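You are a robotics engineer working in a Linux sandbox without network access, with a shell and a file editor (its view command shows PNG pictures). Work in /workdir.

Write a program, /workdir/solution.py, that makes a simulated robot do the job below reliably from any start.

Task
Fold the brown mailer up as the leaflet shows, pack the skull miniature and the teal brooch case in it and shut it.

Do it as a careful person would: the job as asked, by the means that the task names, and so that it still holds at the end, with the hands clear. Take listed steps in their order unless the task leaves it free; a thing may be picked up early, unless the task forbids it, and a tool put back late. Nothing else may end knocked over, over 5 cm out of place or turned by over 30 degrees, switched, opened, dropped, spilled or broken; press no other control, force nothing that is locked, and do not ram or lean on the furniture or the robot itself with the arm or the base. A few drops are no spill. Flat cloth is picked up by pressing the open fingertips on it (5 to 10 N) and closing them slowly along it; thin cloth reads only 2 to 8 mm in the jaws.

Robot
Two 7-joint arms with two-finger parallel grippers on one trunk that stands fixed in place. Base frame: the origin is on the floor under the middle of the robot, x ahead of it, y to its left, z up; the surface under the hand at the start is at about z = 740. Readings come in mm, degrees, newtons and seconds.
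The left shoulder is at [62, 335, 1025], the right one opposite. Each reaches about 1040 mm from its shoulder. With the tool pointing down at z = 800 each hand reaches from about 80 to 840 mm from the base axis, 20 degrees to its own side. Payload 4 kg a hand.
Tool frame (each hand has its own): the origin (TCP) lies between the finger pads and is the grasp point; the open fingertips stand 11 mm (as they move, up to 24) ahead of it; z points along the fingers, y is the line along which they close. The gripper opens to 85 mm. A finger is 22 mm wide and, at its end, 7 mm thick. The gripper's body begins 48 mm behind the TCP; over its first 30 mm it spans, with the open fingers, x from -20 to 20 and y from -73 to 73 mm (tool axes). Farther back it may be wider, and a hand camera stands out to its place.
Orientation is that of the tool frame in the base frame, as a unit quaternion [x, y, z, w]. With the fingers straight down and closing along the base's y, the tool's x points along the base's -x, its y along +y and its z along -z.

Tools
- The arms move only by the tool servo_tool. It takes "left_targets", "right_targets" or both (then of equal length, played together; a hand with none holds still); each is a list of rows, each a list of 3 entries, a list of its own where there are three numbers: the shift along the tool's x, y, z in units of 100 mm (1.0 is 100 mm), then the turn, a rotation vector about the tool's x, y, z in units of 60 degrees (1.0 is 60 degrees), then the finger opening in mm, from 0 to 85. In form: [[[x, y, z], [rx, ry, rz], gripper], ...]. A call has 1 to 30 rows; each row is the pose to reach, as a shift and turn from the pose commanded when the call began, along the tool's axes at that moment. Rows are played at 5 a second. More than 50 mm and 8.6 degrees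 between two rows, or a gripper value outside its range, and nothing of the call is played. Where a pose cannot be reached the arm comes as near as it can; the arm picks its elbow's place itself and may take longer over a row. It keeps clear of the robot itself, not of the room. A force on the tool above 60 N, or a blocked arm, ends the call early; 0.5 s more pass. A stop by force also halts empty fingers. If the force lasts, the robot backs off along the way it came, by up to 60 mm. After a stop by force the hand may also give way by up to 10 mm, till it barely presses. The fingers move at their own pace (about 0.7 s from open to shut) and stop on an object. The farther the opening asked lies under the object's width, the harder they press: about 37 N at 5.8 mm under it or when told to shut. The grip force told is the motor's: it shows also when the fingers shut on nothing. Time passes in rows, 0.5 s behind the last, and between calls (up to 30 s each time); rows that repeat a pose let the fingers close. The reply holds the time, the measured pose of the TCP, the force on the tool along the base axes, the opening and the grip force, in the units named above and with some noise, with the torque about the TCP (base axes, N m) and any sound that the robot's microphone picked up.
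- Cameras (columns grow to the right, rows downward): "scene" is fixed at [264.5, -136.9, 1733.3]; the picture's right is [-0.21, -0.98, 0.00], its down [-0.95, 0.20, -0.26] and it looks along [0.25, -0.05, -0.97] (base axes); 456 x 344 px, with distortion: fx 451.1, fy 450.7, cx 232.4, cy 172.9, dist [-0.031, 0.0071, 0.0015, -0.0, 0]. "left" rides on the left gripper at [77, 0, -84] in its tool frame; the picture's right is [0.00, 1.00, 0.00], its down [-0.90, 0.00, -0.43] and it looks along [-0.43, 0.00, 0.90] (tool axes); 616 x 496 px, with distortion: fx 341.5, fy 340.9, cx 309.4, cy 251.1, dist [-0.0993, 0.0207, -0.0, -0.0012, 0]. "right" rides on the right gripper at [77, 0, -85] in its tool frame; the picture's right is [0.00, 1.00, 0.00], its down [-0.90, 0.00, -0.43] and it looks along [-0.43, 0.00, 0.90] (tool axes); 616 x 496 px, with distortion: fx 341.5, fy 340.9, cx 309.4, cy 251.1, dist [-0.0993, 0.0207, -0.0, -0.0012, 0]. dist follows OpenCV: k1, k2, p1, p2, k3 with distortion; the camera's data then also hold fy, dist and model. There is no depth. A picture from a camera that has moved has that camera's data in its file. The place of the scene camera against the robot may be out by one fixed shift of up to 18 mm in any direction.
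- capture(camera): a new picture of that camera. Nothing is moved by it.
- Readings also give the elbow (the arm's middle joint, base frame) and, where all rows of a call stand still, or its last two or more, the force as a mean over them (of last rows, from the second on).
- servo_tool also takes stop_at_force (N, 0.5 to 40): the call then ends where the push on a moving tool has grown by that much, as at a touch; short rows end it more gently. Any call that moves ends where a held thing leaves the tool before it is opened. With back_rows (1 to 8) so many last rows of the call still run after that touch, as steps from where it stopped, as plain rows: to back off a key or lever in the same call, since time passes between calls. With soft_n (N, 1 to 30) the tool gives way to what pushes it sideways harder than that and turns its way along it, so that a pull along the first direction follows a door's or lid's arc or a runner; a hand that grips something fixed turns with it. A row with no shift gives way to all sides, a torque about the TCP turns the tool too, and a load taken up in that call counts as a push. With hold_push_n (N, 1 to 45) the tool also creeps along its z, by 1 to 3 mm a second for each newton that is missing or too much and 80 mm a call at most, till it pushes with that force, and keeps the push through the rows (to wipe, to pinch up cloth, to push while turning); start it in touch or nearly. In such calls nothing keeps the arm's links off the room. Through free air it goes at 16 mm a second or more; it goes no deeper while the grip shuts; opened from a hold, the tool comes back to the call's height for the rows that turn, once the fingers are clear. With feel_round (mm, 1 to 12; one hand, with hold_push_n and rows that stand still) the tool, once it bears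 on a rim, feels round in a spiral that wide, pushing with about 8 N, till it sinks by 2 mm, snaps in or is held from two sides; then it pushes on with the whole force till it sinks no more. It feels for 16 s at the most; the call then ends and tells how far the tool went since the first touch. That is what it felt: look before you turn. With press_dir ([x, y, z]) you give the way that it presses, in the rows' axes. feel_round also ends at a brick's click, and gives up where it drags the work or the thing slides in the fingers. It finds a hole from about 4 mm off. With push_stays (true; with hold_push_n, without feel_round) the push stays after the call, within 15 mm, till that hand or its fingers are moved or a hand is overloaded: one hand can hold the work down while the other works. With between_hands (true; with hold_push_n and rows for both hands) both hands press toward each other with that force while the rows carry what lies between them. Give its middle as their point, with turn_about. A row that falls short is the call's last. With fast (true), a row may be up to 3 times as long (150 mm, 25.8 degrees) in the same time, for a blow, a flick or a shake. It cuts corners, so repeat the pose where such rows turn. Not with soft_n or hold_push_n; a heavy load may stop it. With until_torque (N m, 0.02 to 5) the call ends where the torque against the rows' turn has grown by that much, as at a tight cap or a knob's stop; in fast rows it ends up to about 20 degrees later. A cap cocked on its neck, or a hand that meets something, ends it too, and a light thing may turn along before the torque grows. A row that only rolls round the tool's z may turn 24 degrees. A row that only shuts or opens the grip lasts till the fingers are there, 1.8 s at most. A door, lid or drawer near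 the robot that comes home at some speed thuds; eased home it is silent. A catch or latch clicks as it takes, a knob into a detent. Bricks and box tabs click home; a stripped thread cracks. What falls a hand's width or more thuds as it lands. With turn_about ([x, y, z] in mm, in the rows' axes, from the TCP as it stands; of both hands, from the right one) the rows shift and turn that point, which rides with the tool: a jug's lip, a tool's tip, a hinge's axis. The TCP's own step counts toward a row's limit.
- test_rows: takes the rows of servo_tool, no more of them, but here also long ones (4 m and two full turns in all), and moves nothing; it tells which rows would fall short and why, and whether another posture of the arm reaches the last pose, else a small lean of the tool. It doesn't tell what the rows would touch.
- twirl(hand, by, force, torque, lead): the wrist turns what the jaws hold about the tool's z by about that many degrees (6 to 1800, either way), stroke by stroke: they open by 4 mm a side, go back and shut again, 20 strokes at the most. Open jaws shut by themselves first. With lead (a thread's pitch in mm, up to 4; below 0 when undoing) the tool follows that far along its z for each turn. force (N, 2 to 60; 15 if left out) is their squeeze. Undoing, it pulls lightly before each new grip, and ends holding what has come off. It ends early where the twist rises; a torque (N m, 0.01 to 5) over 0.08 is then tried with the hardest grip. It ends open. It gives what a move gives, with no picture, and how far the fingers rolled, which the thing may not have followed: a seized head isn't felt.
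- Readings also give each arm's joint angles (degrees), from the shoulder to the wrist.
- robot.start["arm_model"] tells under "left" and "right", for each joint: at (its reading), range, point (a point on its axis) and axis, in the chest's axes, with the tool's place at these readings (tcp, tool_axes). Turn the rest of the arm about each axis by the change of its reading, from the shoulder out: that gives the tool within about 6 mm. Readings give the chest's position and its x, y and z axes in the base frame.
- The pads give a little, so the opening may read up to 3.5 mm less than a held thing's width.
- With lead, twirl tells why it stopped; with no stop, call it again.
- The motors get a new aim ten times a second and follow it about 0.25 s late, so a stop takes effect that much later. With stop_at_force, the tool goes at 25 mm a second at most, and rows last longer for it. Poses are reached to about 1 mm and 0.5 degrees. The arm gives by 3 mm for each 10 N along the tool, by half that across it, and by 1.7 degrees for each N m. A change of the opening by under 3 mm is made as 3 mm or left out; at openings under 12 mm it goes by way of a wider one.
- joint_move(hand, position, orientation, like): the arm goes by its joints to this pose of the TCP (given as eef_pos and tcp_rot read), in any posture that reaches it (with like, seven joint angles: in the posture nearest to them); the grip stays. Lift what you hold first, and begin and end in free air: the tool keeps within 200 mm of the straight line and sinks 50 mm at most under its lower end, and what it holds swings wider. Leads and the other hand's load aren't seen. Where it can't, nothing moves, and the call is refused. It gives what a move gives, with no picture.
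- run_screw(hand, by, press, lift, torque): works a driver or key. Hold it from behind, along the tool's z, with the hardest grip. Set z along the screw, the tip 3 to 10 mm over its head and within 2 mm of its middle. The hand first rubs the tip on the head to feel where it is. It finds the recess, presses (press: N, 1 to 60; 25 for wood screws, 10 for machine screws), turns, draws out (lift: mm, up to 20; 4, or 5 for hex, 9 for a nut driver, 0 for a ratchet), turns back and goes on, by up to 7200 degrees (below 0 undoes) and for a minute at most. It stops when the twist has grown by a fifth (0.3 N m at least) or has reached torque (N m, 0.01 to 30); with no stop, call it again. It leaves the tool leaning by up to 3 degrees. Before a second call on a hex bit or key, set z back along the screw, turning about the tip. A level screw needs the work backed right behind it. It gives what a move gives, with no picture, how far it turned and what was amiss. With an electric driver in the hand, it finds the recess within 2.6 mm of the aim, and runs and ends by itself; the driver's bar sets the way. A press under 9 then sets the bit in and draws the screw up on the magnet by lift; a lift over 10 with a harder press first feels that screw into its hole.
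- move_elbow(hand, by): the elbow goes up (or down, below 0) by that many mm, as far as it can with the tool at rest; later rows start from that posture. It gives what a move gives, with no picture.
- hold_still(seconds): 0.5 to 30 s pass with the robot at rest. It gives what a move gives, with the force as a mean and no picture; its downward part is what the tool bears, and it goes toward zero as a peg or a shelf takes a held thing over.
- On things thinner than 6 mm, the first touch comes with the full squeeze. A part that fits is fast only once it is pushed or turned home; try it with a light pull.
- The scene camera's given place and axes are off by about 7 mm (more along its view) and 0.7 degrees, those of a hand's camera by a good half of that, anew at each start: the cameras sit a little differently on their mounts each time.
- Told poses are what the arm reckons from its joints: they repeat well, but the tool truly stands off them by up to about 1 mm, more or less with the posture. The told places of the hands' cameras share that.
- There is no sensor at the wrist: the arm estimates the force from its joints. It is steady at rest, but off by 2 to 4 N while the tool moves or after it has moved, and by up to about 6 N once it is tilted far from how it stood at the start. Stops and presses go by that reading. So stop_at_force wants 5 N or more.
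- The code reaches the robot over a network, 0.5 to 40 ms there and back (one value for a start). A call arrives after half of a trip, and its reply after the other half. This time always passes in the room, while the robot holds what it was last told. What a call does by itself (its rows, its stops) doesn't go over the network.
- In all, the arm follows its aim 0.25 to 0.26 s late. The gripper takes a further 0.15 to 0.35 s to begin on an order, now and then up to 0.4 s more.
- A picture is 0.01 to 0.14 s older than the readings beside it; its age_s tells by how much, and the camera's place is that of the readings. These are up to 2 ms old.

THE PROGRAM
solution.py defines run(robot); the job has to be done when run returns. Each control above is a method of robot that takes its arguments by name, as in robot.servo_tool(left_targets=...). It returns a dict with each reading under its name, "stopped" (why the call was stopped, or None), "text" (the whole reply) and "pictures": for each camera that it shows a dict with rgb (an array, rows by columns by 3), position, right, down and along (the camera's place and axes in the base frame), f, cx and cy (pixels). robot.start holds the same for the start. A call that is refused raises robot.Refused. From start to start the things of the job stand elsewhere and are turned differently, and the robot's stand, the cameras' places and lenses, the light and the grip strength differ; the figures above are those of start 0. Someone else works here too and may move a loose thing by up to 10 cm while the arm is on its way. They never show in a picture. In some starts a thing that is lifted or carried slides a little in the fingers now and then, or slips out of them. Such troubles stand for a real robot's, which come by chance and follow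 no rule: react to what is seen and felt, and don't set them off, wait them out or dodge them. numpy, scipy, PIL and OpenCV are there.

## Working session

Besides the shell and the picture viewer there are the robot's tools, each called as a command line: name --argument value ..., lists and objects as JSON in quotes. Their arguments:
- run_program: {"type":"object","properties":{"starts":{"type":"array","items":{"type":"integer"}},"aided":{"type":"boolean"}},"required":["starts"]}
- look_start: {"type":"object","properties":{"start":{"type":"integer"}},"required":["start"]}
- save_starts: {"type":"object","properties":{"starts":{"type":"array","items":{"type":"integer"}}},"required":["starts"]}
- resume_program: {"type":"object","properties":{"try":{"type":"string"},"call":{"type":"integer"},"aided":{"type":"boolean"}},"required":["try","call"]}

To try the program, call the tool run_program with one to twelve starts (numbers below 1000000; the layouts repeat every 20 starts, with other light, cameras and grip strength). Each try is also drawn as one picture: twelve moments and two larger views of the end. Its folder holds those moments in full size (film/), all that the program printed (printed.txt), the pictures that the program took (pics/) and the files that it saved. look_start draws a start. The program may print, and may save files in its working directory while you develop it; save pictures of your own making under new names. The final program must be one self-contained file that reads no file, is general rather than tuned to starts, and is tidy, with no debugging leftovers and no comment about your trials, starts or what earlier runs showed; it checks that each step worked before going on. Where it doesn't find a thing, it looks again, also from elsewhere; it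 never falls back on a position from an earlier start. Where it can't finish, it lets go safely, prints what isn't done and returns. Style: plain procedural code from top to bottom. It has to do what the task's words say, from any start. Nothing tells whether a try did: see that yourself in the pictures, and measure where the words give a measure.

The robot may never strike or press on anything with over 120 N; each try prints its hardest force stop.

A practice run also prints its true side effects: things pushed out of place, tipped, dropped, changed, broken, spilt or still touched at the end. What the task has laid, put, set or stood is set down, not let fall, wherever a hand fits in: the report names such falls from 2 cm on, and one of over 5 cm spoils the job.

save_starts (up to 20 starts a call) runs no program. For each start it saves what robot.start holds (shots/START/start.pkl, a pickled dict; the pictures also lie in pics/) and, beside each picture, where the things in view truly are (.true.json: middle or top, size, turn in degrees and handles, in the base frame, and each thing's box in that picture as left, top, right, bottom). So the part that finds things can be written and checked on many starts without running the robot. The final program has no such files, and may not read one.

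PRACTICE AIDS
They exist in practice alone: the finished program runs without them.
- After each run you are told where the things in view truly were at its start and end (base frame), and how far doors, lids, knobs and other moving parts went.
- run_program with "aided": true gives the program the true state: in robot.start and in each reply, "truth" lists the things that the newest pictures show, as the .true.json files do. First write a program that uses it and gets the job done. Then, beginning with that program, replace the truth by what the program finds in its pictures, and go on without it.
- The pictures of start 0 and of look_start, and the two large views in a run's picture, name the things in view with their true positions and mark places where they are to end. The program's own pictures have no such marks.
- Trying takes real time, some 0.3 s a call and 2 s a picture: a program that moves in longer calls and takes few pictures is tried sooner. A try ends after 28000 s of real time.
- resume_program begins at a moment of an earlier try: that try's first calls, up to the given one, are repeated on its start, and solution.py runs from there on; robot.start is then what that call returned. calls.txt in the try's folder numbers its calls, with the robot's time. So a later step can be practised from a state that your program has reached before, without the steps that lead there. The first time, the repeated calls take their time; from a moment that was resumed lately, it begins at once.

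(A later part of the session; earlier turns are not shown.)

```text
truly, parts that move: brown mailer right inner wall turns from 90 (shut) to 0 (open) degrees: -0 at the start, -0 to 99.5 on the way, 86 at the end; brown mailer right wall top turns from 90 (shut) to 0 (open) degrees: -0 at the start, -0.5 to 99 on the way, 93.3 at the end; brown mailer left front ear turns from 90 (shut) to 0 (open) degrees: -0 at the start, -67 to 171.7 on the way, 89.4 at the end; brown mailer front wall turns from 90 (shut) to 0 (open) degrees: 0 at the start, 0 to 157.6 on the way, 89.1 at the end; brown mailer left outer wall turns from 90 (shut) to 0 (open) degrees: -0 at the start, -0 to 90.4 on the way, 89.5 at the end; brown mailer right outer wall turns from 90 (shut) to 0 (open) degrees: -0 at the start, -0.1 to 90.4 on the way, 89.5 at the end; brown mailer left wall top turns from 90 (shut) to 0 (open) degrees: -0 at the start, -0 to 99.2 on the way, 90.7 at the end; brown mailer left inner wall turns from 90 (shut) to 0 (open) degrees: -0 at the start, -0 to 109.7 on the way, 88.6 at the end
The mailer is folded, packed and shut.

start 52110: the program ran to its end; ended at 652 s after 328 calls; force stops 0; side effects: none; picture: runs/079_start52110/film.png
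truly, at the start (base frame, mm): brown mailer middle [625.0, 102.0, 741.0], turned -50.0 degrees; skull miniature middle [593.0, -342.0, 748.0], turned 26.0 degrees; brown mailer inside top [628.0, 105.0, 743.0], turned -50.0 degrees; teal brooch case middle [493.0, -152.0, 748.0], turned -137.0 degrees; brown mailer left wall top middle [533.0, 214.0, 741.0], turned to -0.0 degrees (shut 90.0, open 0.0); brown mailer left inner wall middle [513.0, 238.0, 741.0], turned to -0.0 degrees (shut 90.0, open 0.0); brown mailer left outer wall middle [553.0, 189.0, 741.0], turned to -0.0 degrees (shut 90.0, open 0.0); brown mailer left front ear middle [499.0, 131.0, 741.0], turned to -0.0 degrees (shut 90.0, open 0.0); brown mailer left back ear middle [621.0, 231.0, 741.0], turned to 0.0 degrees (shut 90.0, open 0.0); press platen middle [598.0, 355.0, 761.0], turned 0.0 degrees; brown mailer front wall middle [563.0, 51.0, 741.0], turned to 0.0 degrees (shut 90.0, open 0.0); brown mailer back wall middle [687.0, 154.0, 741.0], turned to -0.0 degrees (shut 90.0, open 0.0); brown mailer left lid wing middle [689.0, 276.0, 741.0], turned to 0.0 degrees (shut 90.0, open 0.0); brown mailer lid middle [748.0, 204.0, 741.0], turned to -0.0 degrees (shut 90.0, open 0.0); leaflet middle [802.0, -330.0, 873.0], turned -90.0 degrees; brown mailer right front ear middle [630.0, -27.0, 741.0], turned to -0.0 degrees (shut 90.0, open 0.0)
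truly, at the end (base frame, mm): brown mailer left wall top middle [501.0, 148.0, 799.0], turned to 92.8 degrees (shut 90.0, open 0.0); brown mailer right wall top middle [498.0, -12.0, 800.0], turned to 89.5 degrees (shut 90.0, open 0.0); brown mailer left lid wing middle [502.0, 137.0, 777.0], turned to 98.7 degrees (shut 90.0, open 0.0); brown mailer left outer wall middle [501.0, 151.0, 771.0], turned to 89.5 degrees (shut 90.0, open 0.0); brown mailer right lid wing middle [499.0, 1.0, 777.0], turned to 103.3 degrees (shut 90.0, open 0.0); brown mailer right outer wall middle [498.0, -16.0, 771.0], turned to 89.5 degrees (shut 90.0, open 0.0); brown mailer left inner wall middle [501.0, 144.0, 771.0], turned to 86.5 degrees (shut 90.0, open 0.0); brown mailer right inner wall middle [498.0, -9.0, 771.0], turned to 89.7 degrees (shut 90.0, open 0.0); brown mailer lid middle [500.0, 68.0, 797.0], turned to 91.2 degrees (shut 90.0, open 0.0); brown mailer back wall middle [550.0, 67.0, 771.0], turned to 91.2 degrees (shut 90.0, open 0.0); brown mailer tuck flap middle [451.0, 69.0, 770.0], turned to 88.3 degrees (shut 90.0, open 0.0); brown mailer front wall middle [448.0, 69.0, 770.0], turned to 89.2 degrees (shut 90.0, open 0.0); press platen middle [600.0, 365.0, 761.0], turned -2.0 degrees; yellow painting block middle [500.0, 540.0, 749.0], turned -90.0 degrees; leaflet middle [802.0, -330.0, 873.0], turned -90.0 degrees
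truly, parts that move: brown mailer left wall top turns from 90 (shut) to 0 (open) degrees: -0 at the start, -0 to 99.2 on the way, 92.8 at the end; brown mailer left inner wall turns from 90 (shut) to 0 (open) degrees: -0 at the start, -0.1 to 109.3 on the way, 86.5 at the end; brown mailer left outer wall turns from 90 (shut) to 0 (open) degrees: -0 at the start, -0 to 90.3 on the way, 89.5 at the end; brown mailer left front ear turns from 90 (shut) to 0 (open) degrees: -0 at the start, -68 to 171.4 on the way, 89.4 at the end; brown mailer left back ear turns from 90 (shut) to 0 (open) degrees: 0 at the start, -78.8 to 163.9 on the way, 89.5 at the end; brown mailer front wall turns from 90 (shut) to 0 (open) degrees: 0 at the start, 0 to 157.9 on the way, 89.2 at the end; brown mailer back wall turns from 90 (shut) to 0 (open) degrees: -0 at the start, -0 to 164.3 on the way, 91.2 at the end; brown mailer left lid wing turns from 90 (shut) to 0 (open) degrees: 0 at the start, 0 to 172 on the way, 98.7 at the end
The mailer is folded, packed and shut.
```

```bash
cd /workdir; cat dev/ends.py; python dev/ends.py 079; cat runs/079_start*/printed.txt | sort | uniq -c; cmp solution.py /tmp/final_d.py && cmp solution.py runs/079_start41016/solution.py && echo same
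```

```text
import glob,sys,cv2,numpy as np
ims=[]
for r in sorted(glob.glob(f'/workdir/runs/{sys.argv[1]}_start*'),key=lambda r:int(r.split('start')[-1])):
    P=sorted(glob.glob(r+'/pics/*_right.png'))
    for p in P[-2:]:
        im=cv2.imread(p)[20:300,260:600].copy(); cv2.putText(im,r.split('start')[-1],(3,16),0,.6,(0,255,255),2); ims.append(im)
while len(ims)%4: ims.append(ims[0]*0)
cv2.imwrite('/workdir/view/s.png',np.vstack([np.hstack(ims[i:i+4]) for i in range(0,len(ims),4)]))
     12 The mailer is folded, packed and shut.
same
```

View /workdir/view/s.png

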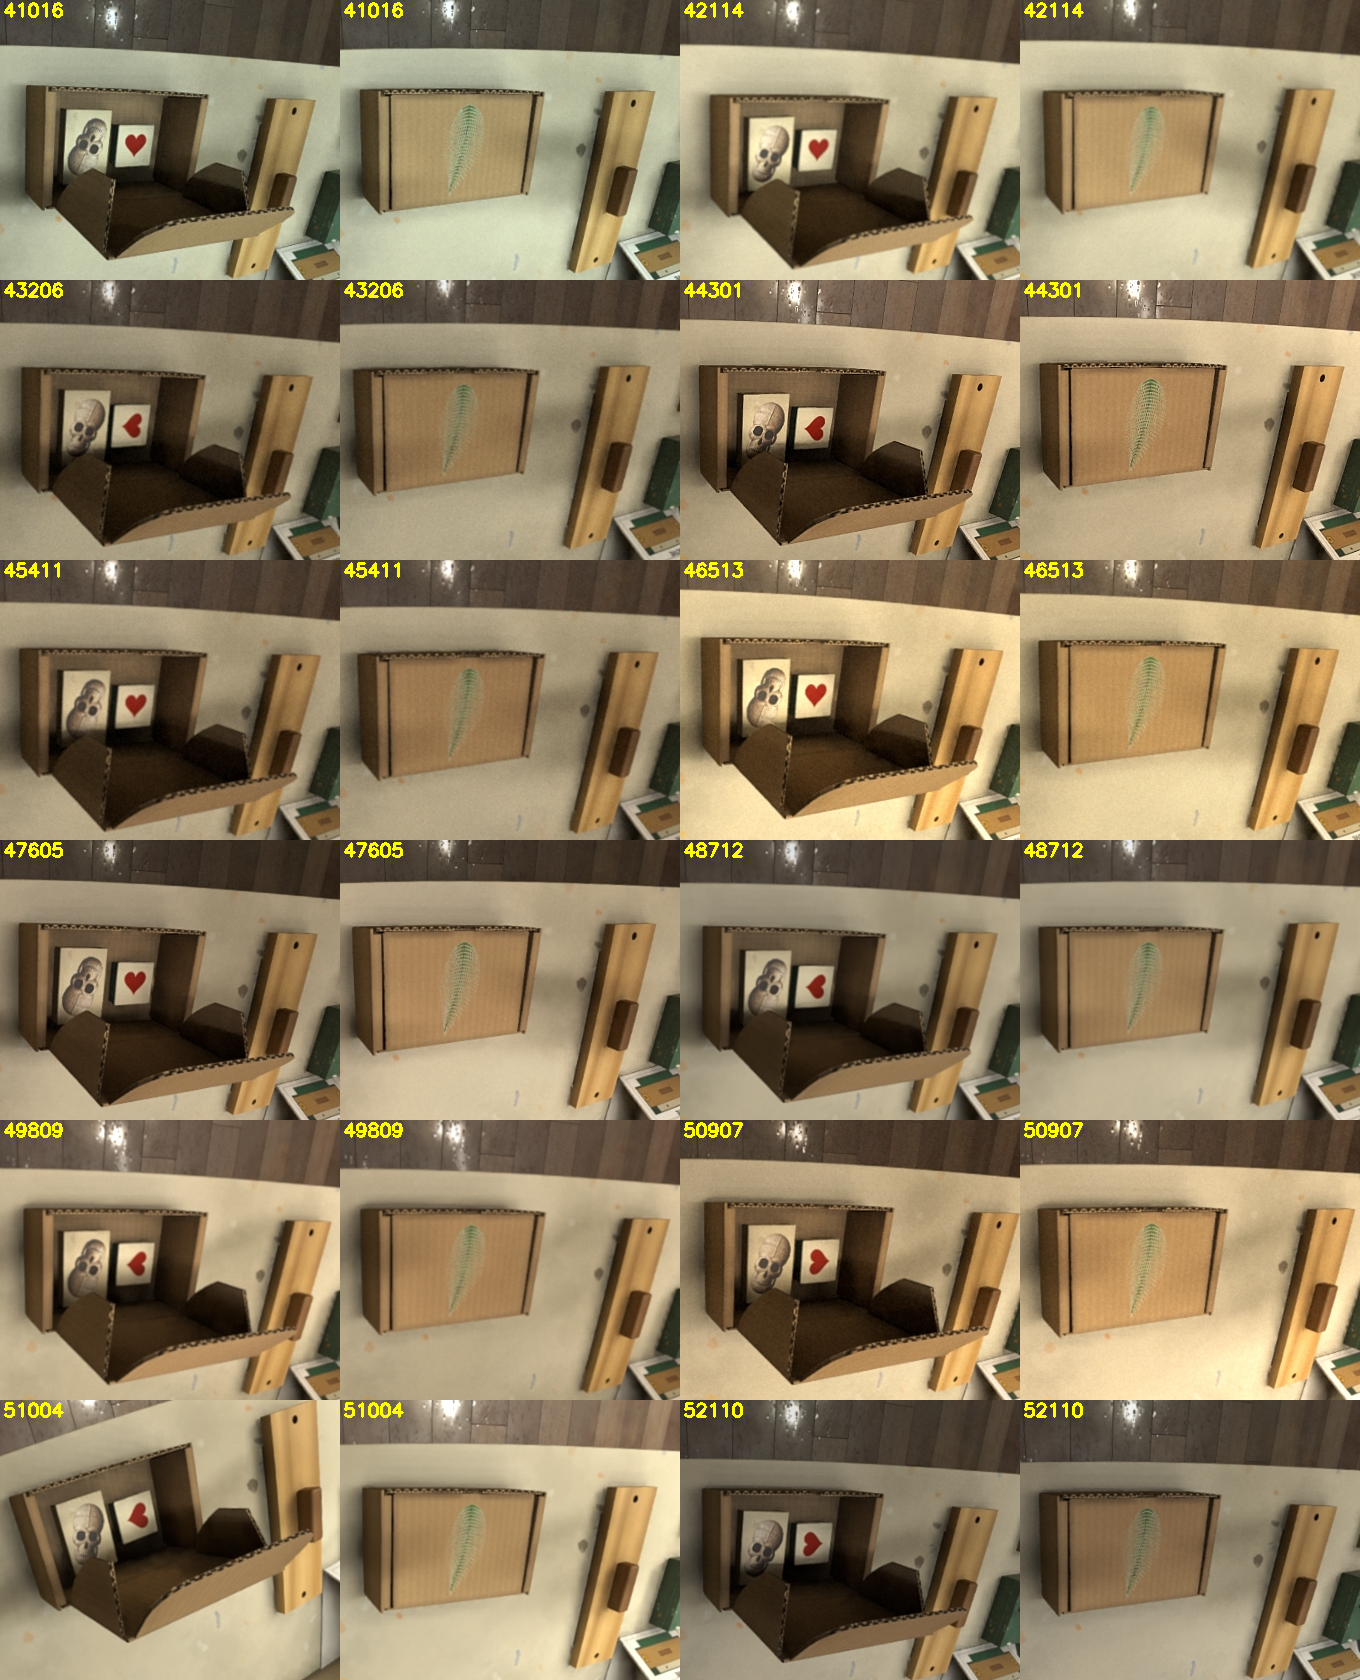

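run_program --starts '[53200,54302,55403,56508,57615,58717,59818,60919]' --aided false

```text
start 53200: the program ran to its end; ended at 617 s after 321 calls; force stops 0; side effects: none; picture: runs/080_start53200/film.png
truly, at the start (base frame, mm): brown mailer middle [529.0, -17.0, 741.0], turned -72.0 degrees; skull miniature middle [589.0, -280.0, 748.0], turned -102.0 degrees; brown mailer inside top [533.0, -15.0, 743.0], turned -72.0 degrees; teal brooch case middle [492.0, -378.0, 748.0], turned -57.0 degrees; brown mailer left back ear middle [573.0, 105.0, 741.0], turned to 0.0 degrees (shut 90.0, open 0.0); brown mailer left outer wall middle [494.0, 90.0, 741.0], turned to -0.0 degrees (shut 90.0, open 0.0); brown mailer left wall top middle [484.0, 121.0, 741.0], turned to -0.0 degrees (shut 90.0, open 0.0); brown mailer back wall middle [606.0, 8.0, 741.0], turned to -0.0 degrees (shut 90.0, open 0.0); brown mailer left inner wall middle [475.0, 151.0, 741.0], turned to -0.0 degrees (shut 90.0, open 0.0); brown mailer left front ear middle [422.0, 56.0, 741.0], turned to -0.0 degrees (shut 90.0, open 0.0); brown mailer left lid wing middle [652.0, 121.0, 741.0], turned to 0.0 degrees (shut 90.0, open 0.0); brown mailer front wall middle [453.0, -41.0, 741.0], turned to 0.0 degrees (shut 90.0, open 0.0); brown mailer lid middle [681.0, 33.0, 741.0], turned to -0.0 degrees (shut 90.0, open 0.0); brown mailer right back ear middle [636.0, -90.0, 741.0], turned to 0.0 degrees (shut 90.0, open 0.0); brown mailer right outer wall middle [564.0, -124.0, 741.0], turned to -0.0 degrees (shut 90.0, open 0.0); leaflet middle [758.0, -356.0, 873.0], turned -90.0 degrees
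truly, at the end (base frame, mm): brown mailer left wall top middle [509.0, 96.0, 799.0], turned to 91.3 degrees (shut 90.0, open 0.0); brown mailer right wall top middle [505.0, -65.0, 799.0], turned to 92.9 degrees (shut 90.0, open 0.0); brown mailer left lid wing middle [510.0, 84.0, 777.0], turned to 98.6 degrees (shut 90.0, open 0.0); brown mailer right lid wing middle [506.0, -52.0, 777.0], turned to 103.3 degrees (shut 90.0, open 0.0); brown mailer left outer wall middle [510.0, 99.0, 771.0], turned to 89.5 degrees (shut 90.0, open 0.0); brown mailer right outer wall middle [505.0, -68.0, 771.0], turned to 89.5 degrees (shut 90.0, open 0.0); brown mailer left inner wall middle [509.0, 92.0, 771.0], turned to 88.0 degrees (shut 90.0, open 0.0); brown mailer right inner wall middle [505.0, -61.0, 771.0], turned to 86.3 degrees (shut 90.0, open 0.0); brown mailer lid middle [508.0, 15.0, 798.0], turned to 90.9 degrees (shut 90.0, open 0.0); brown mailer back wall middle [558.0, 14.0, 771.0], turned to 91.3 degrees (shut 90.0, open 0.0); brown mailer tuck flap middle [458.0, 17.0, 770.0], turned to 88.6 degrees (shut 90.0, open 0.0); brown mailer front wall middle [455.0, 17.0, 770.0], turned to 89.1 degrees (shut 90.0, open 0.0); press platen middle [598.0, 305.0, 761.0], turned 0.0 degrees; leaflet middle [758.0, -356.0, 873.0], turned -90.0 degrees; yellow painting block middle [500.0, 490.0, 749.0], turned -90.0 degrees
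truly, parts that move: brown mailer left back ear turns from 90 (shut) to 0 (open) degrees: 0 at the start, -78.8 to 165.6 on the way, 89.5 at the end; brown mailer left outer wall turns from 90 (shut) to 0 (open) degrees: -0 at the start, -0 to 90.3 on the way, 89.5 at the end; brown mailer left wall top turns from 90 (shut) to 0 (open) degrees: -0 at the start, -0 to 99.1 on the way, 91.3 at the end; brown mailer back wall turns from 90 (shut) to 0 (open) degrees: -0 at the start, -0 to 164.6 on the way, 91.3 at the end; brown mailer left inner wall turns from 90 (shut) to 0 (open) degrees: -0 at the start, -0 to 108.5 on the way, 88 at the end; brown mailer left front ear turns from 90 (shut) to 0 (open) degrees: -0 at the start, -68.1 to 169.6 on the way, 89.4 at the end; brown mailer left lid wing turns from 90 (shut) to 0 (open) degrees: 0 at the start, 0 to 172 on the way, 98.6 at the end; brown mailer front wall turns from 90 (shut) to 0 (open) degrees: 0 at the start, 0 to 157.9 on the way, 89.1 at the end
The mailer is folded, packed and shut.

start 54302: the program ran to its end; ended at 746 s after 392 calls; force stops 0; side effects: none; picture: runs/080_start54302/film.png
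truly, at the start (base frame, mm): brown mailer middle [530.0, 126.0, 741.0], turned -93.0 degrees; skull miniature middle [478.0, -167.0, 748.0], turned -86.0 degrees; brown mailer inside top [534.0, 125.0, 743.0], turned -93.0 degrees; teal brooch case middle [535.0, -253.0, 748.0], turned -50.0 degrees; brown mailer left outer wall middle [537.0, 238.0, 741.0], turned to -0.0 degrees (shut 90.0, open 0.0); brown mailer left front ear middle [457.0, 233.0, 741.0], turned to -0.0 degrees (shut 90.0, open 0.0); brown mailer front wall middle [450.0, 130.0, 741.0], turned to 0.0 degrees (shut 90.0, open 0.0); brown mailer left wall top middle [539.0, 270.0, 741.0], turned to -0.0 degrees (shut 90.0, open 0.0); brown mailer left back ear middle [615.0, 223.0, 741.0], turned to 0.0 degrees (shut 90.0, open 0.0); brown mailer left inner wall middle [541.0, 302.0, 741.0], turned to -0.0 degrees (shut 90.0, open 0.0); brown mailer back wall middle [611.0, 121.0, 741.0], turned to -0.0 degrees (shut 90.0, open 0.0); brown mailer right front ear middle [445.0, 28.0, 741.0], turned to -0.0 degrees (shut 90.0, open 0.0); brown mailer right outer wall middle [524.0, 13.0, 741.0], turned to -0.0 degrees (shut 90.0, open 0.0); brown mailer left lid wing middle [695.0, 209.0, 741.0], turned to 0.0 degrees (shut 90.0, open 0.0); brown mailer right back ear middle [603.0, 19.0, 741.0], turned to 0.0 degrees (shut 90.0, open 0.0); brown mailer lid middle [689.0, 116.0, 741.0], turned to -0.0 degrees (shut 90.0, open 0.0)
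truly, at the end (base frame, mm): brown mailer middle [531.0, 50.0, 741.0], turned -96.0 degrees; skull miniature middle [531.0, 23.0, 751.0], turned -97.0 degrees; brown mailer inside top [535.0, 49.0, 743.0], turned -96.0 degrees; teal brooch case middle [538.0, 80.0, 751.0], turned -98.0 degrees; brown mailer right lid wing middle [558.0, -21.0, 851.0], turned to 103.1 degrees (shut 90.0, open 0.0); brown mailer right wall top middle [523.0, -30.0, 800.0], turned to 87.8 degrees (shut 90.0, open 0.0); brown mailer tuck flap middle [569.0, 46.0, 917.0], turned to 48.7 degrees (shut 90.0, open 0.0); brown mailer right outer wall middle [522.0, -33.0, 771.0], turned to 89.5 degrees (shut 90.0, open 0.0); brown mailer right inner wall middle [523.0, -26.0, 772.0], turned to 91.5 degrees (shut 90.0, open 0.0); brown mailer right back ear middle [552.0, -33.0, 769.0], turned to 89.4 degrees (shut 90.0, open 0.0); brown mailer right front ear middle [494.0, -27.0, 769.0], turned to 89.4 degrees (shut 90.0, open 0.0); brown mailer left lid wing middle [572.0, 115.0, 851.0], turned to 99.3 degrees (shut 90.0, open 0.0); brown mailer lid middle [585.0, 44.0, 849.0], turned to -1.4 degrees (shut 90.0, open 0.0); brown mailer left wall top middle [539.0, 130.0, 799.0], turned to 91.8 degrees (shut 90.0, open 0.0); brown mailer left front ear middle [510.0, 133.0, 769.0], turned to 89.4 degrees (shut 90.0, open 0.0); brown mailer left outer wall middle [539.0, 133.0, 771.0], turned to 89.5 degrees (shut 90.0, open 0.0)
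truly, parts that move: brown mailer left outer wall turns from 90 (shut) to 0 (open) degrees: -0 at the start, -0 to 90.4 on the way, 89.5 at the end; brown mailer left front ear turns from 90 (shut) to 0 (open) degrees: -0 at the start, -67 to 171 on the way, 89.4 at the end; brown mailer front wall turns from 90 (shut) to 0 (open) degrees: 0 at the start, 0 to 157.6 on the way, 89.3 at the end; brown mailer left wall top turns from 90 (shut) to 0 (open) degrees: -0 at the start, -0 to 98.2 on the way, 91.8 at the end; brown mailer left back ear turns from 90 (shut) to 0 (open) degrees: 0 at the start, -78.5 to 162.8 on the way, 89.4 at the end; brown mailer left inner wall turns from 90 (shut) to 0 (open) degrees: -0 at the start, -1 to 109.8 on the way, 87.4 at the end; brown mailer back wall turns from 90 (shut) to 0 (open) degrees: -0 at the start, -0 to 163.6 on the way, 88.9 at the end; brown mailer right front ear turns from 90 (shut) to 0 (open) degrees: -0 at the start, -55.7 to 172 on the way, 89.4 at the end
Trouble: the side flap stayed flat
Once more: lock the left side.
Trouble: the side flap stayed flat
Once more: lock the left side.
Trouble: the arm was stopped: stopped in row 4 (right hand): the arm was blocked; the commanded pose is now the measured one
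The right hand is not clear: the arm was stopped: stopped in row 3 (right hand): the arm was blocked (hand on something outside); the commanded pose is now the measured one
Once more: bend the flaps of the lid.
Trouble: the arm was stopped: stopped in row 3 (right hand): the arm was blocked; the commanded pose is now the measured one
The right hand is not clear: the arm was stopped: stopped in row 3 (right hand): the arm was blocked (hand on something outside); the commanded pose is now the measured one
Once more: bend the flaps of the lid.
Trouble: the arm was stopped: stopped in row 2 (right hand): the arm was blocked; the commanded pose is now the measured one
The right hand is not clear: the arm was stopped: stopped in row 3 (right hand): the arm was blocked (hand on something outside); the commanded pose is now the measured one
The right hand is not clear: the arm was stopped: stopped in row 3 (right hand): the arm was blocked (hand on something outside); the commanded pose is now the measured one
Not done: bend the flaps of the lid, shut the lid.

start 55403: the program ran to its end; ended at 652 s after 323 calls; force stops 0; side effects: none; picture: runs/080_start55403/film.png
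truly, at the start (base frame, mm): brown mailer middle [565.0, 19.0, 741.0], turned -81.0 degrees; skull miniature middle [563.0, -308.0, 748.0], turned -136.0 degrees; brown mailer inside top [569.0, 20.0, 743.0], turned -81.0 degrees; teal brooch case middle [471.0, -172.0, 748.0], turned 39.0 degrees; leaflet middle [740.0, -367.0, 873.0], turned -90.0 degrees; brown mailer right inner wall middle [592.0, -155.0, 741.0], turned to -0.0 degrees (shut 90.0, open 0.0); brown mailer left front ear middle [471.0, 108.0, 741.0], turned to -0.0 degrees (shut 90.0, open 0.0); brown mailer front wall middle [486.0, 7.0, 741.0], turned to 0.0 degrees (shut 90.0, open 0.0); brown mailer left outer wall middle [548.0, 131.0, 741.0], turned to -0.0 degrees (shut 90.0, open 0.0); brown mailer right wall top middle [587.0, -124.0, 741.0], turned to -0.0 degrees (shut 90.0, open 0.0); brown mailer left wall top middle [543.0, 163.0, 741.0], turned to -0.0 degrees (shut 90.0, open 0.0); brown mailer left inner wall middle [538.0, 194.0, 741.0], turned to -0.0 degrees (shut 90.0, open 0.0); brown mailer right front ear middle [503.0, -94.0, 741.0], turned to -0.0 degrees (shut 90.0, open 0.0); brown mailer right outer wall middle [582.0, -92.0, 741.0], turned to -0.0 degrees (shut 90.0, open 0.0); brown mailer left back ear middle [627.0, 133.0, 741.0], turned to 0.0 degrees (shut 90.0, open 0.0); brown mailer back wall middle [645.0, 32.0, 741.0], turned to -0.0 degrees (shut 90.0, open 0.0)
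truly, at the end (base frame, mm): brown mailer middle [513.0, 18.0, 741.0], turned -90.0 degrees; brown mailer left wall top middle [514.0, 98.0, 799.0], turned to 92.3 degrees (shut 90.0, open 0.0); brown mailer right wall top middle [513.0, -63.0, 799.0], turned to 91.8 degrees (shut 90.0, open 0.0); brown mailer left lid wing middle [514.0, 86.0, 776.0], turned to 98.6 degrees (shut 90.0, open 0.0); brown mailer right lid wing middle [514.0, -50.0, 777.0], turned to 103.3 degrees (shut 90.0, open 0.0); brown mailer left outer wall middle [514.0, 101.0, 771.0], turned to 89.5 degrees (shut 90.0, open 0.0); brown mailer right outer wall middle [513.0, -66.0, 771.0], turned to 89.5 degrees (shut 90.0, open 0.0); brown mailer right inner wall middle [513.0, -59.0, 771.0], turned to 87.5 degrees (shut 90.0, open 0.0); brown mailer left inner wall middle [514.0, 94.0, 771.0], turned to 87.0 degrees (shut 90.0, open 0.0); brown mailer left front ear middle [484.0, 98.0, 769.0], turned to 89.4 degrees (shut 90.0, open 0.0); brown mailer lid middle [513.0, 18.0, 797.0], turned to 91.4 degrees (shut 90.0, open 0.0); brown mailer back wall middle [564.0, 17.0, 771.0], turned to 91.3 degrees (shut 90.0, open 0.0); brown mailer tuck flap middle [464.0, 18.0, 769.0], turned to 88.2 degrees (shut 90.0, open 0.0); brown mailer front wall middle [461.0, 18.0, 770.0], turned to 89.2 degrees (shut 90.0, open 0.0); press platen middle [598.0, 305.0, 761.0], turned 0.0 degrees; leaflet middle [740.0, -367.0, 873.0], turned -90.0 degrees
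truly, parts that move: brown mailer right inner wall turns from 90 (shut) to 0 (open) degrees: -0 at the start, -0 to 109.4 on the way, 87.5 at the end; brown mailer left front ear turns from 90 (shut) to 0 (open) degrees: -0 at the start, -65 to 171.7 on the way, 89.4 at the end; brown mailer front wall turns from 90 (shut) to 0 (open) degrees: 0 at the start, 0 to 157 on the way, 89.2 at the end; brown mailer left outer wall turns from 90 (shut) to 0 (open) degrees: -0 at the start, -0 to 90.4 on the way, 89.5 at the end; brown mailer right wall top turns from 90 (shut) to 0 (open) degrees: -0 at the start, -0.6 to 99 on the way, 91.8 at the end; brown mailer left wall top turns from 90 (shut) to 0 (open) degrees: -0 at the start, -0 to 99.1 on the way, 92.3 at the end; brown mailer left inner wall turns from 90 (shut) to 0 (open) degrees: -0 at the start, -0 to 110 on the way, 87 at the end; brown mailer right front ear turns from 90 (shut) to 0 (open) degrees: -0 at the start, -55.3 to 172 on the way, 89.4 at the end
The mailer is folded, packed and shut.

start 56508: the program ran to its end; ended at 638 s after 332 calls; force stops 0; side effects: none; picture: runs/080_start56508/film.png
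truly, at the start (base frame, mm): brown mailer middle [519.0, 53.0, 741.0], turned -72.0 degrees; skull miniature middle [582.0, -351.0, 748.0], turned -111.0 degrees; brown mailer inside top [523.0, 54.0, 743.0], turned -72.0 degrees; teal brooch case middle [615.0, -234.0, 748.0], turned -103.0 degrees; brown mailer back wall middle [596.0, 78.0, 741.0], turned to -0.0 degrees (shut 90.0, open 0.0); brown mailer left outer wall middle [484.0, 160.0, 741.0], turned to -0.0 degrees (shut 90.0, open 0.0); brown mailer left back ear middle [562.0, 175.0, 741.0], turned to 0.0 degrees (shut 90.0, open 0.0); brown mailer left wall top middle [474.0, 191.0, 741.0], turned to -0.0 degrees (shut 90.0, open 0.0); brown mailer front wall middle [443.0, 28.0, 741.0], turned to 0.0 degrees (shut 90.0, open 0.0); brown mailer left front ear middle [412.0, 126.0, 741.0], turned to -0.0 degrees (shut 90.0, open 0.0); brown mailer left inner wall middle [464.0, 221.0, 741.0], turned to -0.0 degrees (shut 90.0, open 0.0); brown mailer lid middle [670.0, 103.0, 741.0], turned to -0.0 degrees (shut 90.0, open 0.0); brown mailer left lid wing middle [642.0, 191.0, 741.0], turned to 0.0 degrees (shut 90.0, open 0.0); brown mailer right back ear middle [626.0, -20.0, 741.0], turned to 0.0 degrees (shut 90.0, open 0.0); brown mailer right outer wall middle [554.0, -54.0, 741.0], turned to -0.0 degrees (shut 90.0, open 0.0); brown mailer right front ear middle [476.0, -69.0, 741.0], turned to -0.0 degrees (shut 90.0, open 0.0)
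truly, at the end (base frame, mm): brown mailer left wall top middle [515.0, 146.0, 799.0], turned to 91.7 degrees (shut 90.0, open 0.0); brown mailer right wall top middle [508.0, -14.0, 799.0], turned to 93.2 degrees (shut 90.0, open 0.0); brown mailer left lid wing middle [516.0, 135.0, 777.0], turned to 99.1 degrees (shut 90.0, open 0.0); brown mailer right lid wing middle [509.0, -1.0, 777.0], turned to 103.3 degrees (shut 90.0, open 0.0); brown mailer left outer wall middle [515.0, 149.0, 771.0], turned to 89.5 degrees (shut 90.0, open 0.0); brown mailer right outer wall middle [508.0, -17.0, 771.0], turned to 89.5 degrees (shut 90.0, open 0.0); brown mailer left inner wall middle [515.0, 142.0, 771.0], turned to 87.6 degrees (shut 90.0, open 0.0); brown mailer right inner wall middle [508.0, -10.0, 771.0], turned to 86.0 degrees (shut 90.0, open 0.0); brown mailer lid middle [512.0, 66.0, 797.0], turned to 91.2 degrees (shut 90.0, open 0.0); brown mailer back wall middle [562.0, 64.0, 771.0], turned to 91.2 degrees (shut 90.0, open 0.0); brown mailer tuck flap middle [463.0, 68.0, 770.0], turned to 88.3 degrees (shut 90.0, open 0.0); brown mailer front wall middle [460.0, 68.0, 770.0], turned to 89.2 degrees (shut 90.0, open 0.0); press platen middle [598.0, 355.0, 761.0], turned 0.0 degrees; leaflet middle [779.0, -307.0, 873.0], turned -93.0 degrees; yellow painting block middle [500.0, 540.0, 749.0], turned -90.0 degrees
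truly, parts that move: brown mailer back wall turns from 90 (shut) to 0 (open) degrees: -0 at the start, -0 to 163.6 on the way, 91.2 at the end; brown mailer left outer wall turns from 90 (shut) to 0 (open) degrees: -0 at the start, -0 to 90.3 on the way, 89.5 at the end; brown mailer left back ear turns from 90 (shut) to 0 (open) degrees: 0 at the start, -78.7 to 161.1 on the way, 89.4 at the end; brown mailer left wall top turns from 90 (shut) to 0 (open) degrees: -0 at the start, -0 to 99.2 on the way, 91.7 at the end; brown mailer front wall turns from 90 (shut) to 0 (open) degrees: 0 at the start, 0 to 157.8 on the way, 89.2 at the end; brown mailer left front ear turns from 90 (shut) to 0 (open) degrees: -0 at the start, -67.6 to 172 on the way, 89.4 at the end; brown mailer left inner wall turns from 90 (shut) to 0 (open) degrees: -0 at the start, -0 to 108.9 on the way, 87.6 at the end; brown mailer lid turns from 90 (shut) to 0 (open) degrees: -0 at the start, -1.2 to 91.2 on the way, 91.2 at the end
Once more: pack the teal brooch case.
The mailer is folded, packed and shut.

start 57615: the program ran to its end; ended at 624 s after 314 calls; force stops 0; side effects: none; picture: runs/080_start57615/film.png
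truly, at the start (base frame, mm): brown mailer middle [591.0, 65.0, 741.0], turned -80.0 degrees; skull miniature middle [518.0, -284.0, 748.0], turned -144.0 degrees; brown mailer inside top [595.0, 65.0, 743.0], turned -80.0 degrees; teal brooch case middle [501.0, -115.0, 748.0], turned -95.0 degrees; brown mailer left front ear middle [495.0, 152.0, 741.0], turned to -0.0 degrees (shut 90.0, open 0.0); brown mailer left outer wall middle [571.0, 176.0, 741.0], turned to -0.0 degrees (shut 90.0, open 0.0); brown mailer front wall middle [512.0, 51.0, 741.0], turned to 0.0 degrees (shut 90.0, open 0.0); brown mailer left wall top middle [565.0, 207.0, 741.0], turned to -0.0 degrees (shut 90.0, open 0.0); brown mailer left inner wall middle [559.0, 238.0, 741.0], turned to -0.0 degrees (shut 90.0, open 0.0); brown mailer left back ear middle [650.0, 180.0, 741.0], turned to 0.0 degrees (shut 90.0, open 0.0); brown mailer back wall middle [670.0, 79.0, 741.0], turned to -0.0 degrees (shut 90.0, open 0.0); leaflet middle [802.0, -325.0, 873.0], turned -90.0 degrees; brown mailer right front ear middle [531.0, -50.0, 741.0], turned to -0.0 degrees (shut 90.0, open 0.0); brown mailer right outer wall middle [610.0, -46.0, 741.0], turned to -0.0 degrees (shut 90.0, open 0.0); brown mailer right inner wall middle [622.0, -109.0, 741.0], turned to -0.0 degrees (shut 90.0, open 0.0); brown mailer left lid wing middle [731.0, 185.0, 741.0], turned to 0.0 degrees (shut 90.0, open 0.0)
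truly, at the end (base frame, mm): brown mailer middle [516.0, 71.0, 741.0], turned -93.0 degrees; brown mailer left wall top middle [520.0, 151.0, 799.0], turned to 92.5 degrees (shut 90.0, open 0.0); brown mailer right wall top middle [512.0, -9.0, 799.0], turned to 94.2 degrees (shut 90.0, open 0.0); brown mailer left lid wing middle [521.0, 139.0, 776.0], turned to 99.3 degrees (shut 90.0, open 0.0); brown mailer left outer wall middle [520.0, 154.0, 771.0], turned to 89.5 degrees (shut 90.0, open 0.0); brown mailer right lid wing middle [514.0, 4.0, 777.0], turned to 103.3 degrees (shut 90.0, open 0.0); brown mailer right outer wall middle [512.0, -13.0, 771.0], turned to 89.5 degrees (shut 90.0, open 0.0); brown mailer left inner wall middle [520.0, 147.0, 771.0], turned to 86.8 degrees (shut 90.0, open 0.0); brown mailer right inner wall middle [512.0, -6.0, 771.0], turned to 85.1 degrees (shut 90.0, open 0.0); brown mailer lid middle [517.0, 71.0, 797.0], turned to 91.5 degrees (shut 90.0, open 0.0); brown mailer back wall middle [567.0, 68.0, 771.0], turned to 91.2 degrees (shut 90.0, open 0.0); brown mailer tuck flap middle [467.0, 73.0, 769.0], turned to 88.1 degrees (shut 90.0, open 0.0); brown mailer front wall middle [464.0, 73.0, 770.0], turned to 89.2 degrees (shut 90.0, open 0.0); press platen middle [598.0, 355.0, 761.0], turned 0.0 degrees; yellow painting block middle [500.0, 540.0, 749.0], turned -90.0 degrees; leaflet middle [802.0, -325.0, 873.0], turned -90.0 degrees
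truly, parts that move: brown mailer left front ear turns from 90 (shut) to 0 (open) degrees: -0 at the start, -67.7 to 172 on the way, 89.4 at the end; brown mailer left outer wall turns from 90 (shut) to 0 (open) degrees: -0 at the start, -0 to 90.3 on the way, 89.5 at the end; brown mailer front wall turns from 90 (shut) to 0 (open) degrees: 0 at the start, 0 to 157.8 on the way, 89.2 at the end; brown mailer left wall top turns from 90 (shut) to 0 (open) degrees: -0 at the start, -0 to 99.3 on the way, 92.5 at the end; brown mailer left inner wall turns from 90 (shut) to 0 (open) degrees: -0 at the start, -0 to 108.9 on the way, 86.8 at the end; brown mailer left back ear turns from 90 (shut) to 0 (open) degrees: 0 at the start, -78.8 to 163 on the way, 89.5 at the end; brown mailer back wall turns from 90 (shut) to 0 (open) degrees: -0 at the start, -0 to 164.6 on the way, 91.2 at the end; brown mailer right front ear turns from 90 (shut) to 0 (open) degrees: -0 at the start, -55.9 to 172 on the way, 89.4 at the end
The mailer is folded, packed and shut.

start 58717: the program ran to its end; ended at 623 s after 312 calls; force stops 0; side effects: none; picture: runs/080_start58717/film.png
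truly, at the start (base frame, mm): brown mailer middle [524.0, 87.0, 741.0], turned -83.0 degrees; skull miniature middle [491.0, -180.0, 748.0], turned -111.0 degrees; brown mailer inside top [528.0, 87.0, 743.0], turned -83.0 degrees; teal brooch case middle [635.0, -248.0, 748.0], turned -77.0 degrees; brown mailer left outer wall middle [509.0, 198.0, 741.0], turned to -0.0 degrees (shut 90.0, open 0.0); brown mailer left wall top middle [505.0, 231.0, 741.0], turned to -0.0 degrees (shut 90.0, open 0.0); brown mailer left inner wall middle [501.0, 262.0, 741.0], turned to -0.0 degrees (shut 90.0, open 0.0); brown mailer left front ear middle [432.0, 178.0, 741.0], turned to -0.0 degrees (shut 90.0, open 0.0); brown mailer left back ear middle [589.0, 199.0, 741.0], turned to 0.0 degrees (shut 90.0, open 0.0); leaflet middle [802.0, -325.0, 873.0], turned -90.0 degrees; brown mailer front wall middle [444.0, 77.0, 741.0], turned to 0.0 degrees (shut 90.0, open 0.0); brown mailer back wall middle [604.0, 97.0, 741.0], turned to -0.0 degrees (shut 90.0, open 0.0); brown mailer left lid wing middle [670.0, 200.0, 741.0], turned to 0.0 degrees (shut 90.0, open 0.0); brown mailer right inner wall middle [546.0, -88.0, 741.0], turned to -0.0 degrees (shut 90.0, open 0.0); press platen middle [598.0, 355.0, 761.0], turned 0.0 degrees; brown mailer lid middle [682.0, 107.0, 741.0], turned to -0.0 degrees (shut 90.0, open 0.0)
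truly, at the end (base frame, mm): brown mailer middle [511.0, 64.0, 741.0], turned -91.0 degrees; brown mailer left wall top middle [513.0, 145.0, 799.0], turned to 91.7 degrees (shut 90.0, open 0.0); brown mailer right wall top middle [510.0, -16.0, 799.0], turned to 93.3 degrees (shut 90.0, open 0.0); brown mailer left lid wing middle [514.0, 133.0, 777.0], turned to 99.9 degrees (shut 90.0, open 0.0); brown mailer left outer wall middle [513.0, 148.0, 771.0], turned to 89.5 degrees (shut 90.0, open 0.0); brown mailer right lid wing middle [511.0, -3.0, 777.0], turned to 103.3 degrees (shut 90.0, open 0.0); brown mailer right outer wall middle [510.0, -19.0, 771.0], turned to 89.5 degrees (shut 90.0, open 0.0); brown mailer left inner wall middle [513.0, 141.0, 771.0], turned to 87.5 degrees (shut 90.0, open 0.0); brown mailer right inner wall middle [510.0, -12.0, 771.0], turned to 86.0 degrees (shut 90.0, open 0.0); brown mailer lid middle [512.0, 64.0, 797.0], turned to 91.2 degrees (shut 90.0, open 0.0); brown mailer back wall middle [562.0, 63.0, 771.0], turned to 91.2 degrees (shut 90.0, open 0.0); brown mailer tuck flap middle [463.0, 65.0, 770.0], turned to 88.3 degrees (shut 90.0, open 0.0); brown mailer front wall middle [460.0, 65.0, 770.0], turned to 89.2 degrees (shut 90.0, open 0.0); press platen middle [598.0, 355.0, 761.0], turned 0.0 degrees; leaflet middle [802.0, -325.0, 873.0], turned -90.0 degrees; yellow painting block middle [500.0, 540.0, 749.0], turned -90.0 degrees
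truly, parts that move: brown mailer left outer wall turns from 90 (shut) to 0 (open) degrees: -0 at the start, -0 to 90.3 on the way, 89.5 at the end; brown mailer left wall top turns from 90 (shut) to 0 (open) degrees: -0 at the start, -0 to 99.2 on the way, 91.7 at the end; brown mailer left inner wall turns from 90 (shut) to 0 (open) degrees: -0 at the start, -0 to 110 on the way, 87.5 at the end; brown mailer left front ear turns from 90 (shut) to 0 (open) degrees: -0 at the start, -65.4 to 172 on the way, 89.4 at the end; brown mailer left back ear turns from 90 (shut) to 0 (open) degrees: 0 at the start, -78.8 to 163.4 on the way, 89.5 at the end; brown mailer front wall turns from 90 (shut) to 0 (open) degrees: 0 at the start, 0 to 157.1 on the way, 89.2 at the end; brown mailer back wall turns from 90 (shut) to 0 (open) degrees: -0 at the start, -0 to 164.9 on the way, 91.2 at the end; brown mailer left lid wing turns from 90 (shut) to 0 (open) degrees: 0 at the start, 0 to 172 on the way, 99.9 at the end
The mailer is folded, packed and shut.

start 59818: the program ran to its end; ended at 615 s after 308 calls; force stops 0; side effects: none; picture: runs/080_start59818/film.png
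truly, at the start (base frame, mm): brown mailer middle [589.0, 18.0, 741.0], turned -87.0 degrees; skull miniature middle [520.0, -220.0, 748.0], turned -165.0 degrees; brown mailer inside top [593.0, 18.0, 743.0], turned -87.0 degrees; teal brooch case middle [613.0, -260.0, 748.0], turned 87.0 degrees; brown mailer left front ear middle [504.0, 115.0, 741.0], turned to -0.0 degrees (shut 90.0, open 0.0); brown mailer right inner wall middle [600.0, -158.0, 741.0], turned to -0.0 degrees (shut 90.0, open 0.0); brown mailer left wall top middle [581.0, 163.0, 741.0], turned to -0.0 degrees (shut 90.0, open 0.0); brown mailer left inner wall middle [579.0, 194.0, 741.0], turned to -0.0 degrees (shut 90.0, open 0.0); leaflet middle [802.0, -325.0, 873.0], turned -90.0 degrees; brown mailer left outer wall middle [583.0, 130.0, 741.0], turned to -0.0 degrees (shut 90.0, open 0.0); brown mailer front wall middle [509.0, 13.0, 741.0], turned to 0.0 degrees (shut 90.0, open 0.0); brown mailer right wall top middle [598.0, -127.0, 741.0], turned to -0.0 degrees (shut 90.0, open 0.0); brown mailer right front ear middle [517.0, -89.0, 741.0], turned to -0.0 degrees (shut 90.0, open 0.0); brown mailer right outer wall middle [596.0, -94.0, 741.0], turned to -0.0 degrees (shut 90.0, open 0.0); brown mailer left back ear middle [662.0, 125.0, 741.0], turned to 0.0 degrees (shut 90.0, open 0.0); press platen middle [598.0, 355.0, 761.0], turned 0.0 degrees
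truly, at the end (base frame, mm): brown mailer middle [513.0, 74.0, 741.0], turned -92.0 degrees; brown mailer right wall top middle [511.0, -6.0, 799.0], turned to 92.5 degrees (shut 90.0, open 0.0); brown mailer left wall top middle [516.0, 154.0, 799.0], turned to 93.0 degrees (shut 90.0, open 0.0); brown mailer right lid wing middle [512.0, 7.0, 777.0], turned to 103.2 degrees (shut 90.0, open 0.0); brown mailer right outer wall middle [511.0, -10.0, 771.0], turned to 89.5 degrees (shut 90.0, open 0.0); brown mailer left lid wing middle [516.0, 142.0, 777.0], turned to 99.5 degrees (shut 90.0, open 0.0); brown mailer left outer wall middle [516.0, 157.0, 771.0], turned to 89.5 degrees (shut 90.0, open 0.0); brown mailer right inner wall middle [511.0, -2.0, 771.0], turned to 86.7 degrees (shut 90.0, open 0.0); brown mailer left inner wall middle [516.0, 150.0, 771.0], turned to 86.2 degrees (shut 90.0, open 0.0); brown mailer lid middle [514.0, 74.0, 797.0], turned to 91.2 degrees (shut 90.0, open 0.0); brown mailer back wall middle [564.0, 72.0, 771.0], turned to 91.1 degrees (shut 90.0, open 0.0); brown mailer tuck flap middle [464.0, 76.0, 770.0], turned to 88.3 degrees (shut 90.0, open 0.0); brown mailer front wall middle [461.0, 76.0, 770.0], turned to 89.3 degrees (shut 90.0, open 0.0); press platen middle [598.0, 355.0, 761.0], turned 0.0 degrees; yellow painting block middle [500.0, 540.0, 749.0], turned -90.0 degrees; leaflet middle [802.0, -325.0, 873.0], turned -90.0 degrees
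truly, parts that move: brown mailer left front ear turns from 90 (shut) to 0 (open) degrees: -0 at the start, -68.5 to 171.5 on the way, 89.4 at the end; brown mailer right inner wall turns from 90 (shut) to 0 (open) degrees: -0 at the start, -0 to 108.7 on the way, 86.7 at the end; brown mailer left wall top turns from 90 (shut) to 0 (open) degrees: -0 at the start, -0 to 99.2 on the way, 93 at the end; brown mailer left inner wall turns from 90 (shut) to 0 (open) degrees: -0 at the start, -0 to 109.6 on the way, 86.2 at the end; brown mailer left outer wall turns from 90 (shut) to 0 (open) degrees: -0 at the start, -0 to 90.3 on the way, 89.5 at the end; brown mailer front wall turns from 90 (shut) to 0 (open) degrees: 0 at the start, 0 to 158.1 on the way, 89.3 at the end; brown mailer right wall top turns from 90 (shut) to 0 (open) degrees: -0 at the start, -0.4 to 98.9 on the way, 92.5 at the end; brown mailer right front ear turns from 90 (shut) to 0 (open) degrees: -0 at the start, -57.2 to 172 on the way, 89.4 at the end
The mailer is folded, packed and shut.

start 60919: the program ran to its end; ended at 660 s after 333 calls; force stops 0; side effects: none; picture: runs/080_start60919/film.png
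truly, at the start (base frame, mm): brown mailer middle [501.0, 57.0, 741.0], turned -88.0 degrees; skull miniature middle [529.0, -359.0, 748.0], turned -44.0 degrees; brown mailer inside top [505.0, 57.0, 743.0], turned -88.0 degrees; teal brooch case middle [606.0, -151.0, 748.0], turned -180.0 degrees; leaflet middle [771.0, -329.0, 873.0], turned -86.0 degrees; brown mailer right inner wall middle [505.0, -120.0, 741.0], turned to -0.0 degrees (shut 90.0, open 0.0); brown mailer right wall top middle [505.0, -88.0, 741.0], turned to -0.0 degrees (shut 90.0, open 0.0); brown mailer left front ear middle [419.0, 157.0, 741.0], turned to -0.0 degrees (shut 90.0, open 0.0); brown mailer front wall middle [421.0, 54.0, 741.0], turned to -0.0 degrees (shut 90.0, open 0.0); brown mailer left outer wall middle [498.0, 169.0, 741.0], turned to -0.0 degrees (shut 90.0, open 0.0); brown mailer left wall top middle [497.0, 201.0, 741.0], turned to -0.0 degrees (shut 90.0, open 0.0); brown mailer right outer wall middle [504.0, -56.0, 741.0], turned to -0.0 degrees (shut 90.0, open 0.0); brown mailer left inner wall middle [496.0, 233.0, 741.0], turned to -0.0 degrees (shut 90.0, open 0.0); brown mailer left back ear middle [577.0, 161.0, 741.0], turned to 0.0 degrees (shut 90.0, open 0.0); brown mailer back wall middle [581.0, 59.0, 741.0], turned to -0.0 degrees (shut 90.0, open 0.0); brown mailer right front ear middle [424.0, -48.0, 741.0], turned to -0.0 degrees (shut 90.0, open 0.0)
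truly, at the end (base frame, mm): brown mailer right wall top middle [508.0, -10.0, 800.0], turned to 89.8 degrees (shut 90.0, open 0.0); brown mailer left wall top middle [510.0, 150.0, 799.0], turned to 94.0 degrees (shut 90.0, open 0.0); brown mailer right lid wing middle [508.0, 3.0, 777.0], turned to 103.3 degrees (shut 90.0, open 0.0); brown mailer left lid wing middle [511.0, 138.0, 777.0], turned to 99.9 degrees (shut 90.0, open 0.0); brown mailer right outer wall middle [508.0, -14.0, 771.0], turned to 89.5 degrees (shut 90.0, open 0.0); brown mailer left outer wall middle [510.0, 153.0, 771.0], turned to 89.5 degrees (shut 90.0, open 0.0); brown mailer right inner wall middle [508.0, -6.0, 771.0], turned to 89.5 degrees (shut 90.0, open 0.0); brown mailer left inner wall middle [510.0, 146.0, 771.0], turned to 85.3 degrees (shut 90.0, open 0.0); brown mailer lid middle [509.0, 70.0, 798.0], turned to 90.5 degrees (shut 90.0, open 0.0); brown mailer back wall middle [560.0, 69.0, 771.0], turned to 91.2 degrees (shut 90.0, open 0.0); brown mailer tuck flap middle [460.0, 71.0, 771.0], turned to 89.1 degrees (shut 90.0, open 0.0); brown mailer front wall middle [457.0, 71.0, 770.0], turned to 89.2 degrees (shut 90.0, open 0.0); press platen middle [598.0, 355.0, 761.0], turned 0.0 degrees; leaflet middle [771.0, -329.0, 873.0], turned -86.0 degrees; yellow painting block middle [500.0, 540.0, 749.0], turned -90.0 degrees
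truly, parts that move: brown mailer right inner wall turns from 90 (shut) to 0 (open) degrees: -0 at the start, -0 to 109 on the way, 89.5 at the end; brown mailer right wall top turns from 90 (shut) to 0 (open) degrees: -0 at the start, -0.5 to 98.9 on the way, 89.8 at the end; brown mailer left front ear turns from 90 (shut) to 0 (open) degrees: -0 at the start, -68.3 to 170.3 on the way, 89.4 at the end; brown mailer front wall turns from 90 (shut) to 0 (open) degrees: -0 at the start, -0 to 158 on the way, 89.2 at the end; brown mailer left outer wall turns from 90 (shut) to 0 (open) degrees: -0 at the start, -0 to 90.3 on the way, 89.5 at the end; brown mailer left wall top turns from 90 (shut) to 0 (open) degrees: -0 at the start, -0 to 99.2 on the way, 94 at the end; brown mailer right outer wall turns from 90 (shut) to 0 (open) degrees: -0 at the start, -0.1 to 90.5 on the way, 89.5 at the end; brown mailer left inner wall turns from 90 (shut) to 0 (open) degrees: -0 at the start, -0 to 110.4 on the way, 85.3 at the end
The skull miniature slipped from the fingers.
Once more: pack the skull miniature.
The mailer is folded, packed and shut.
```

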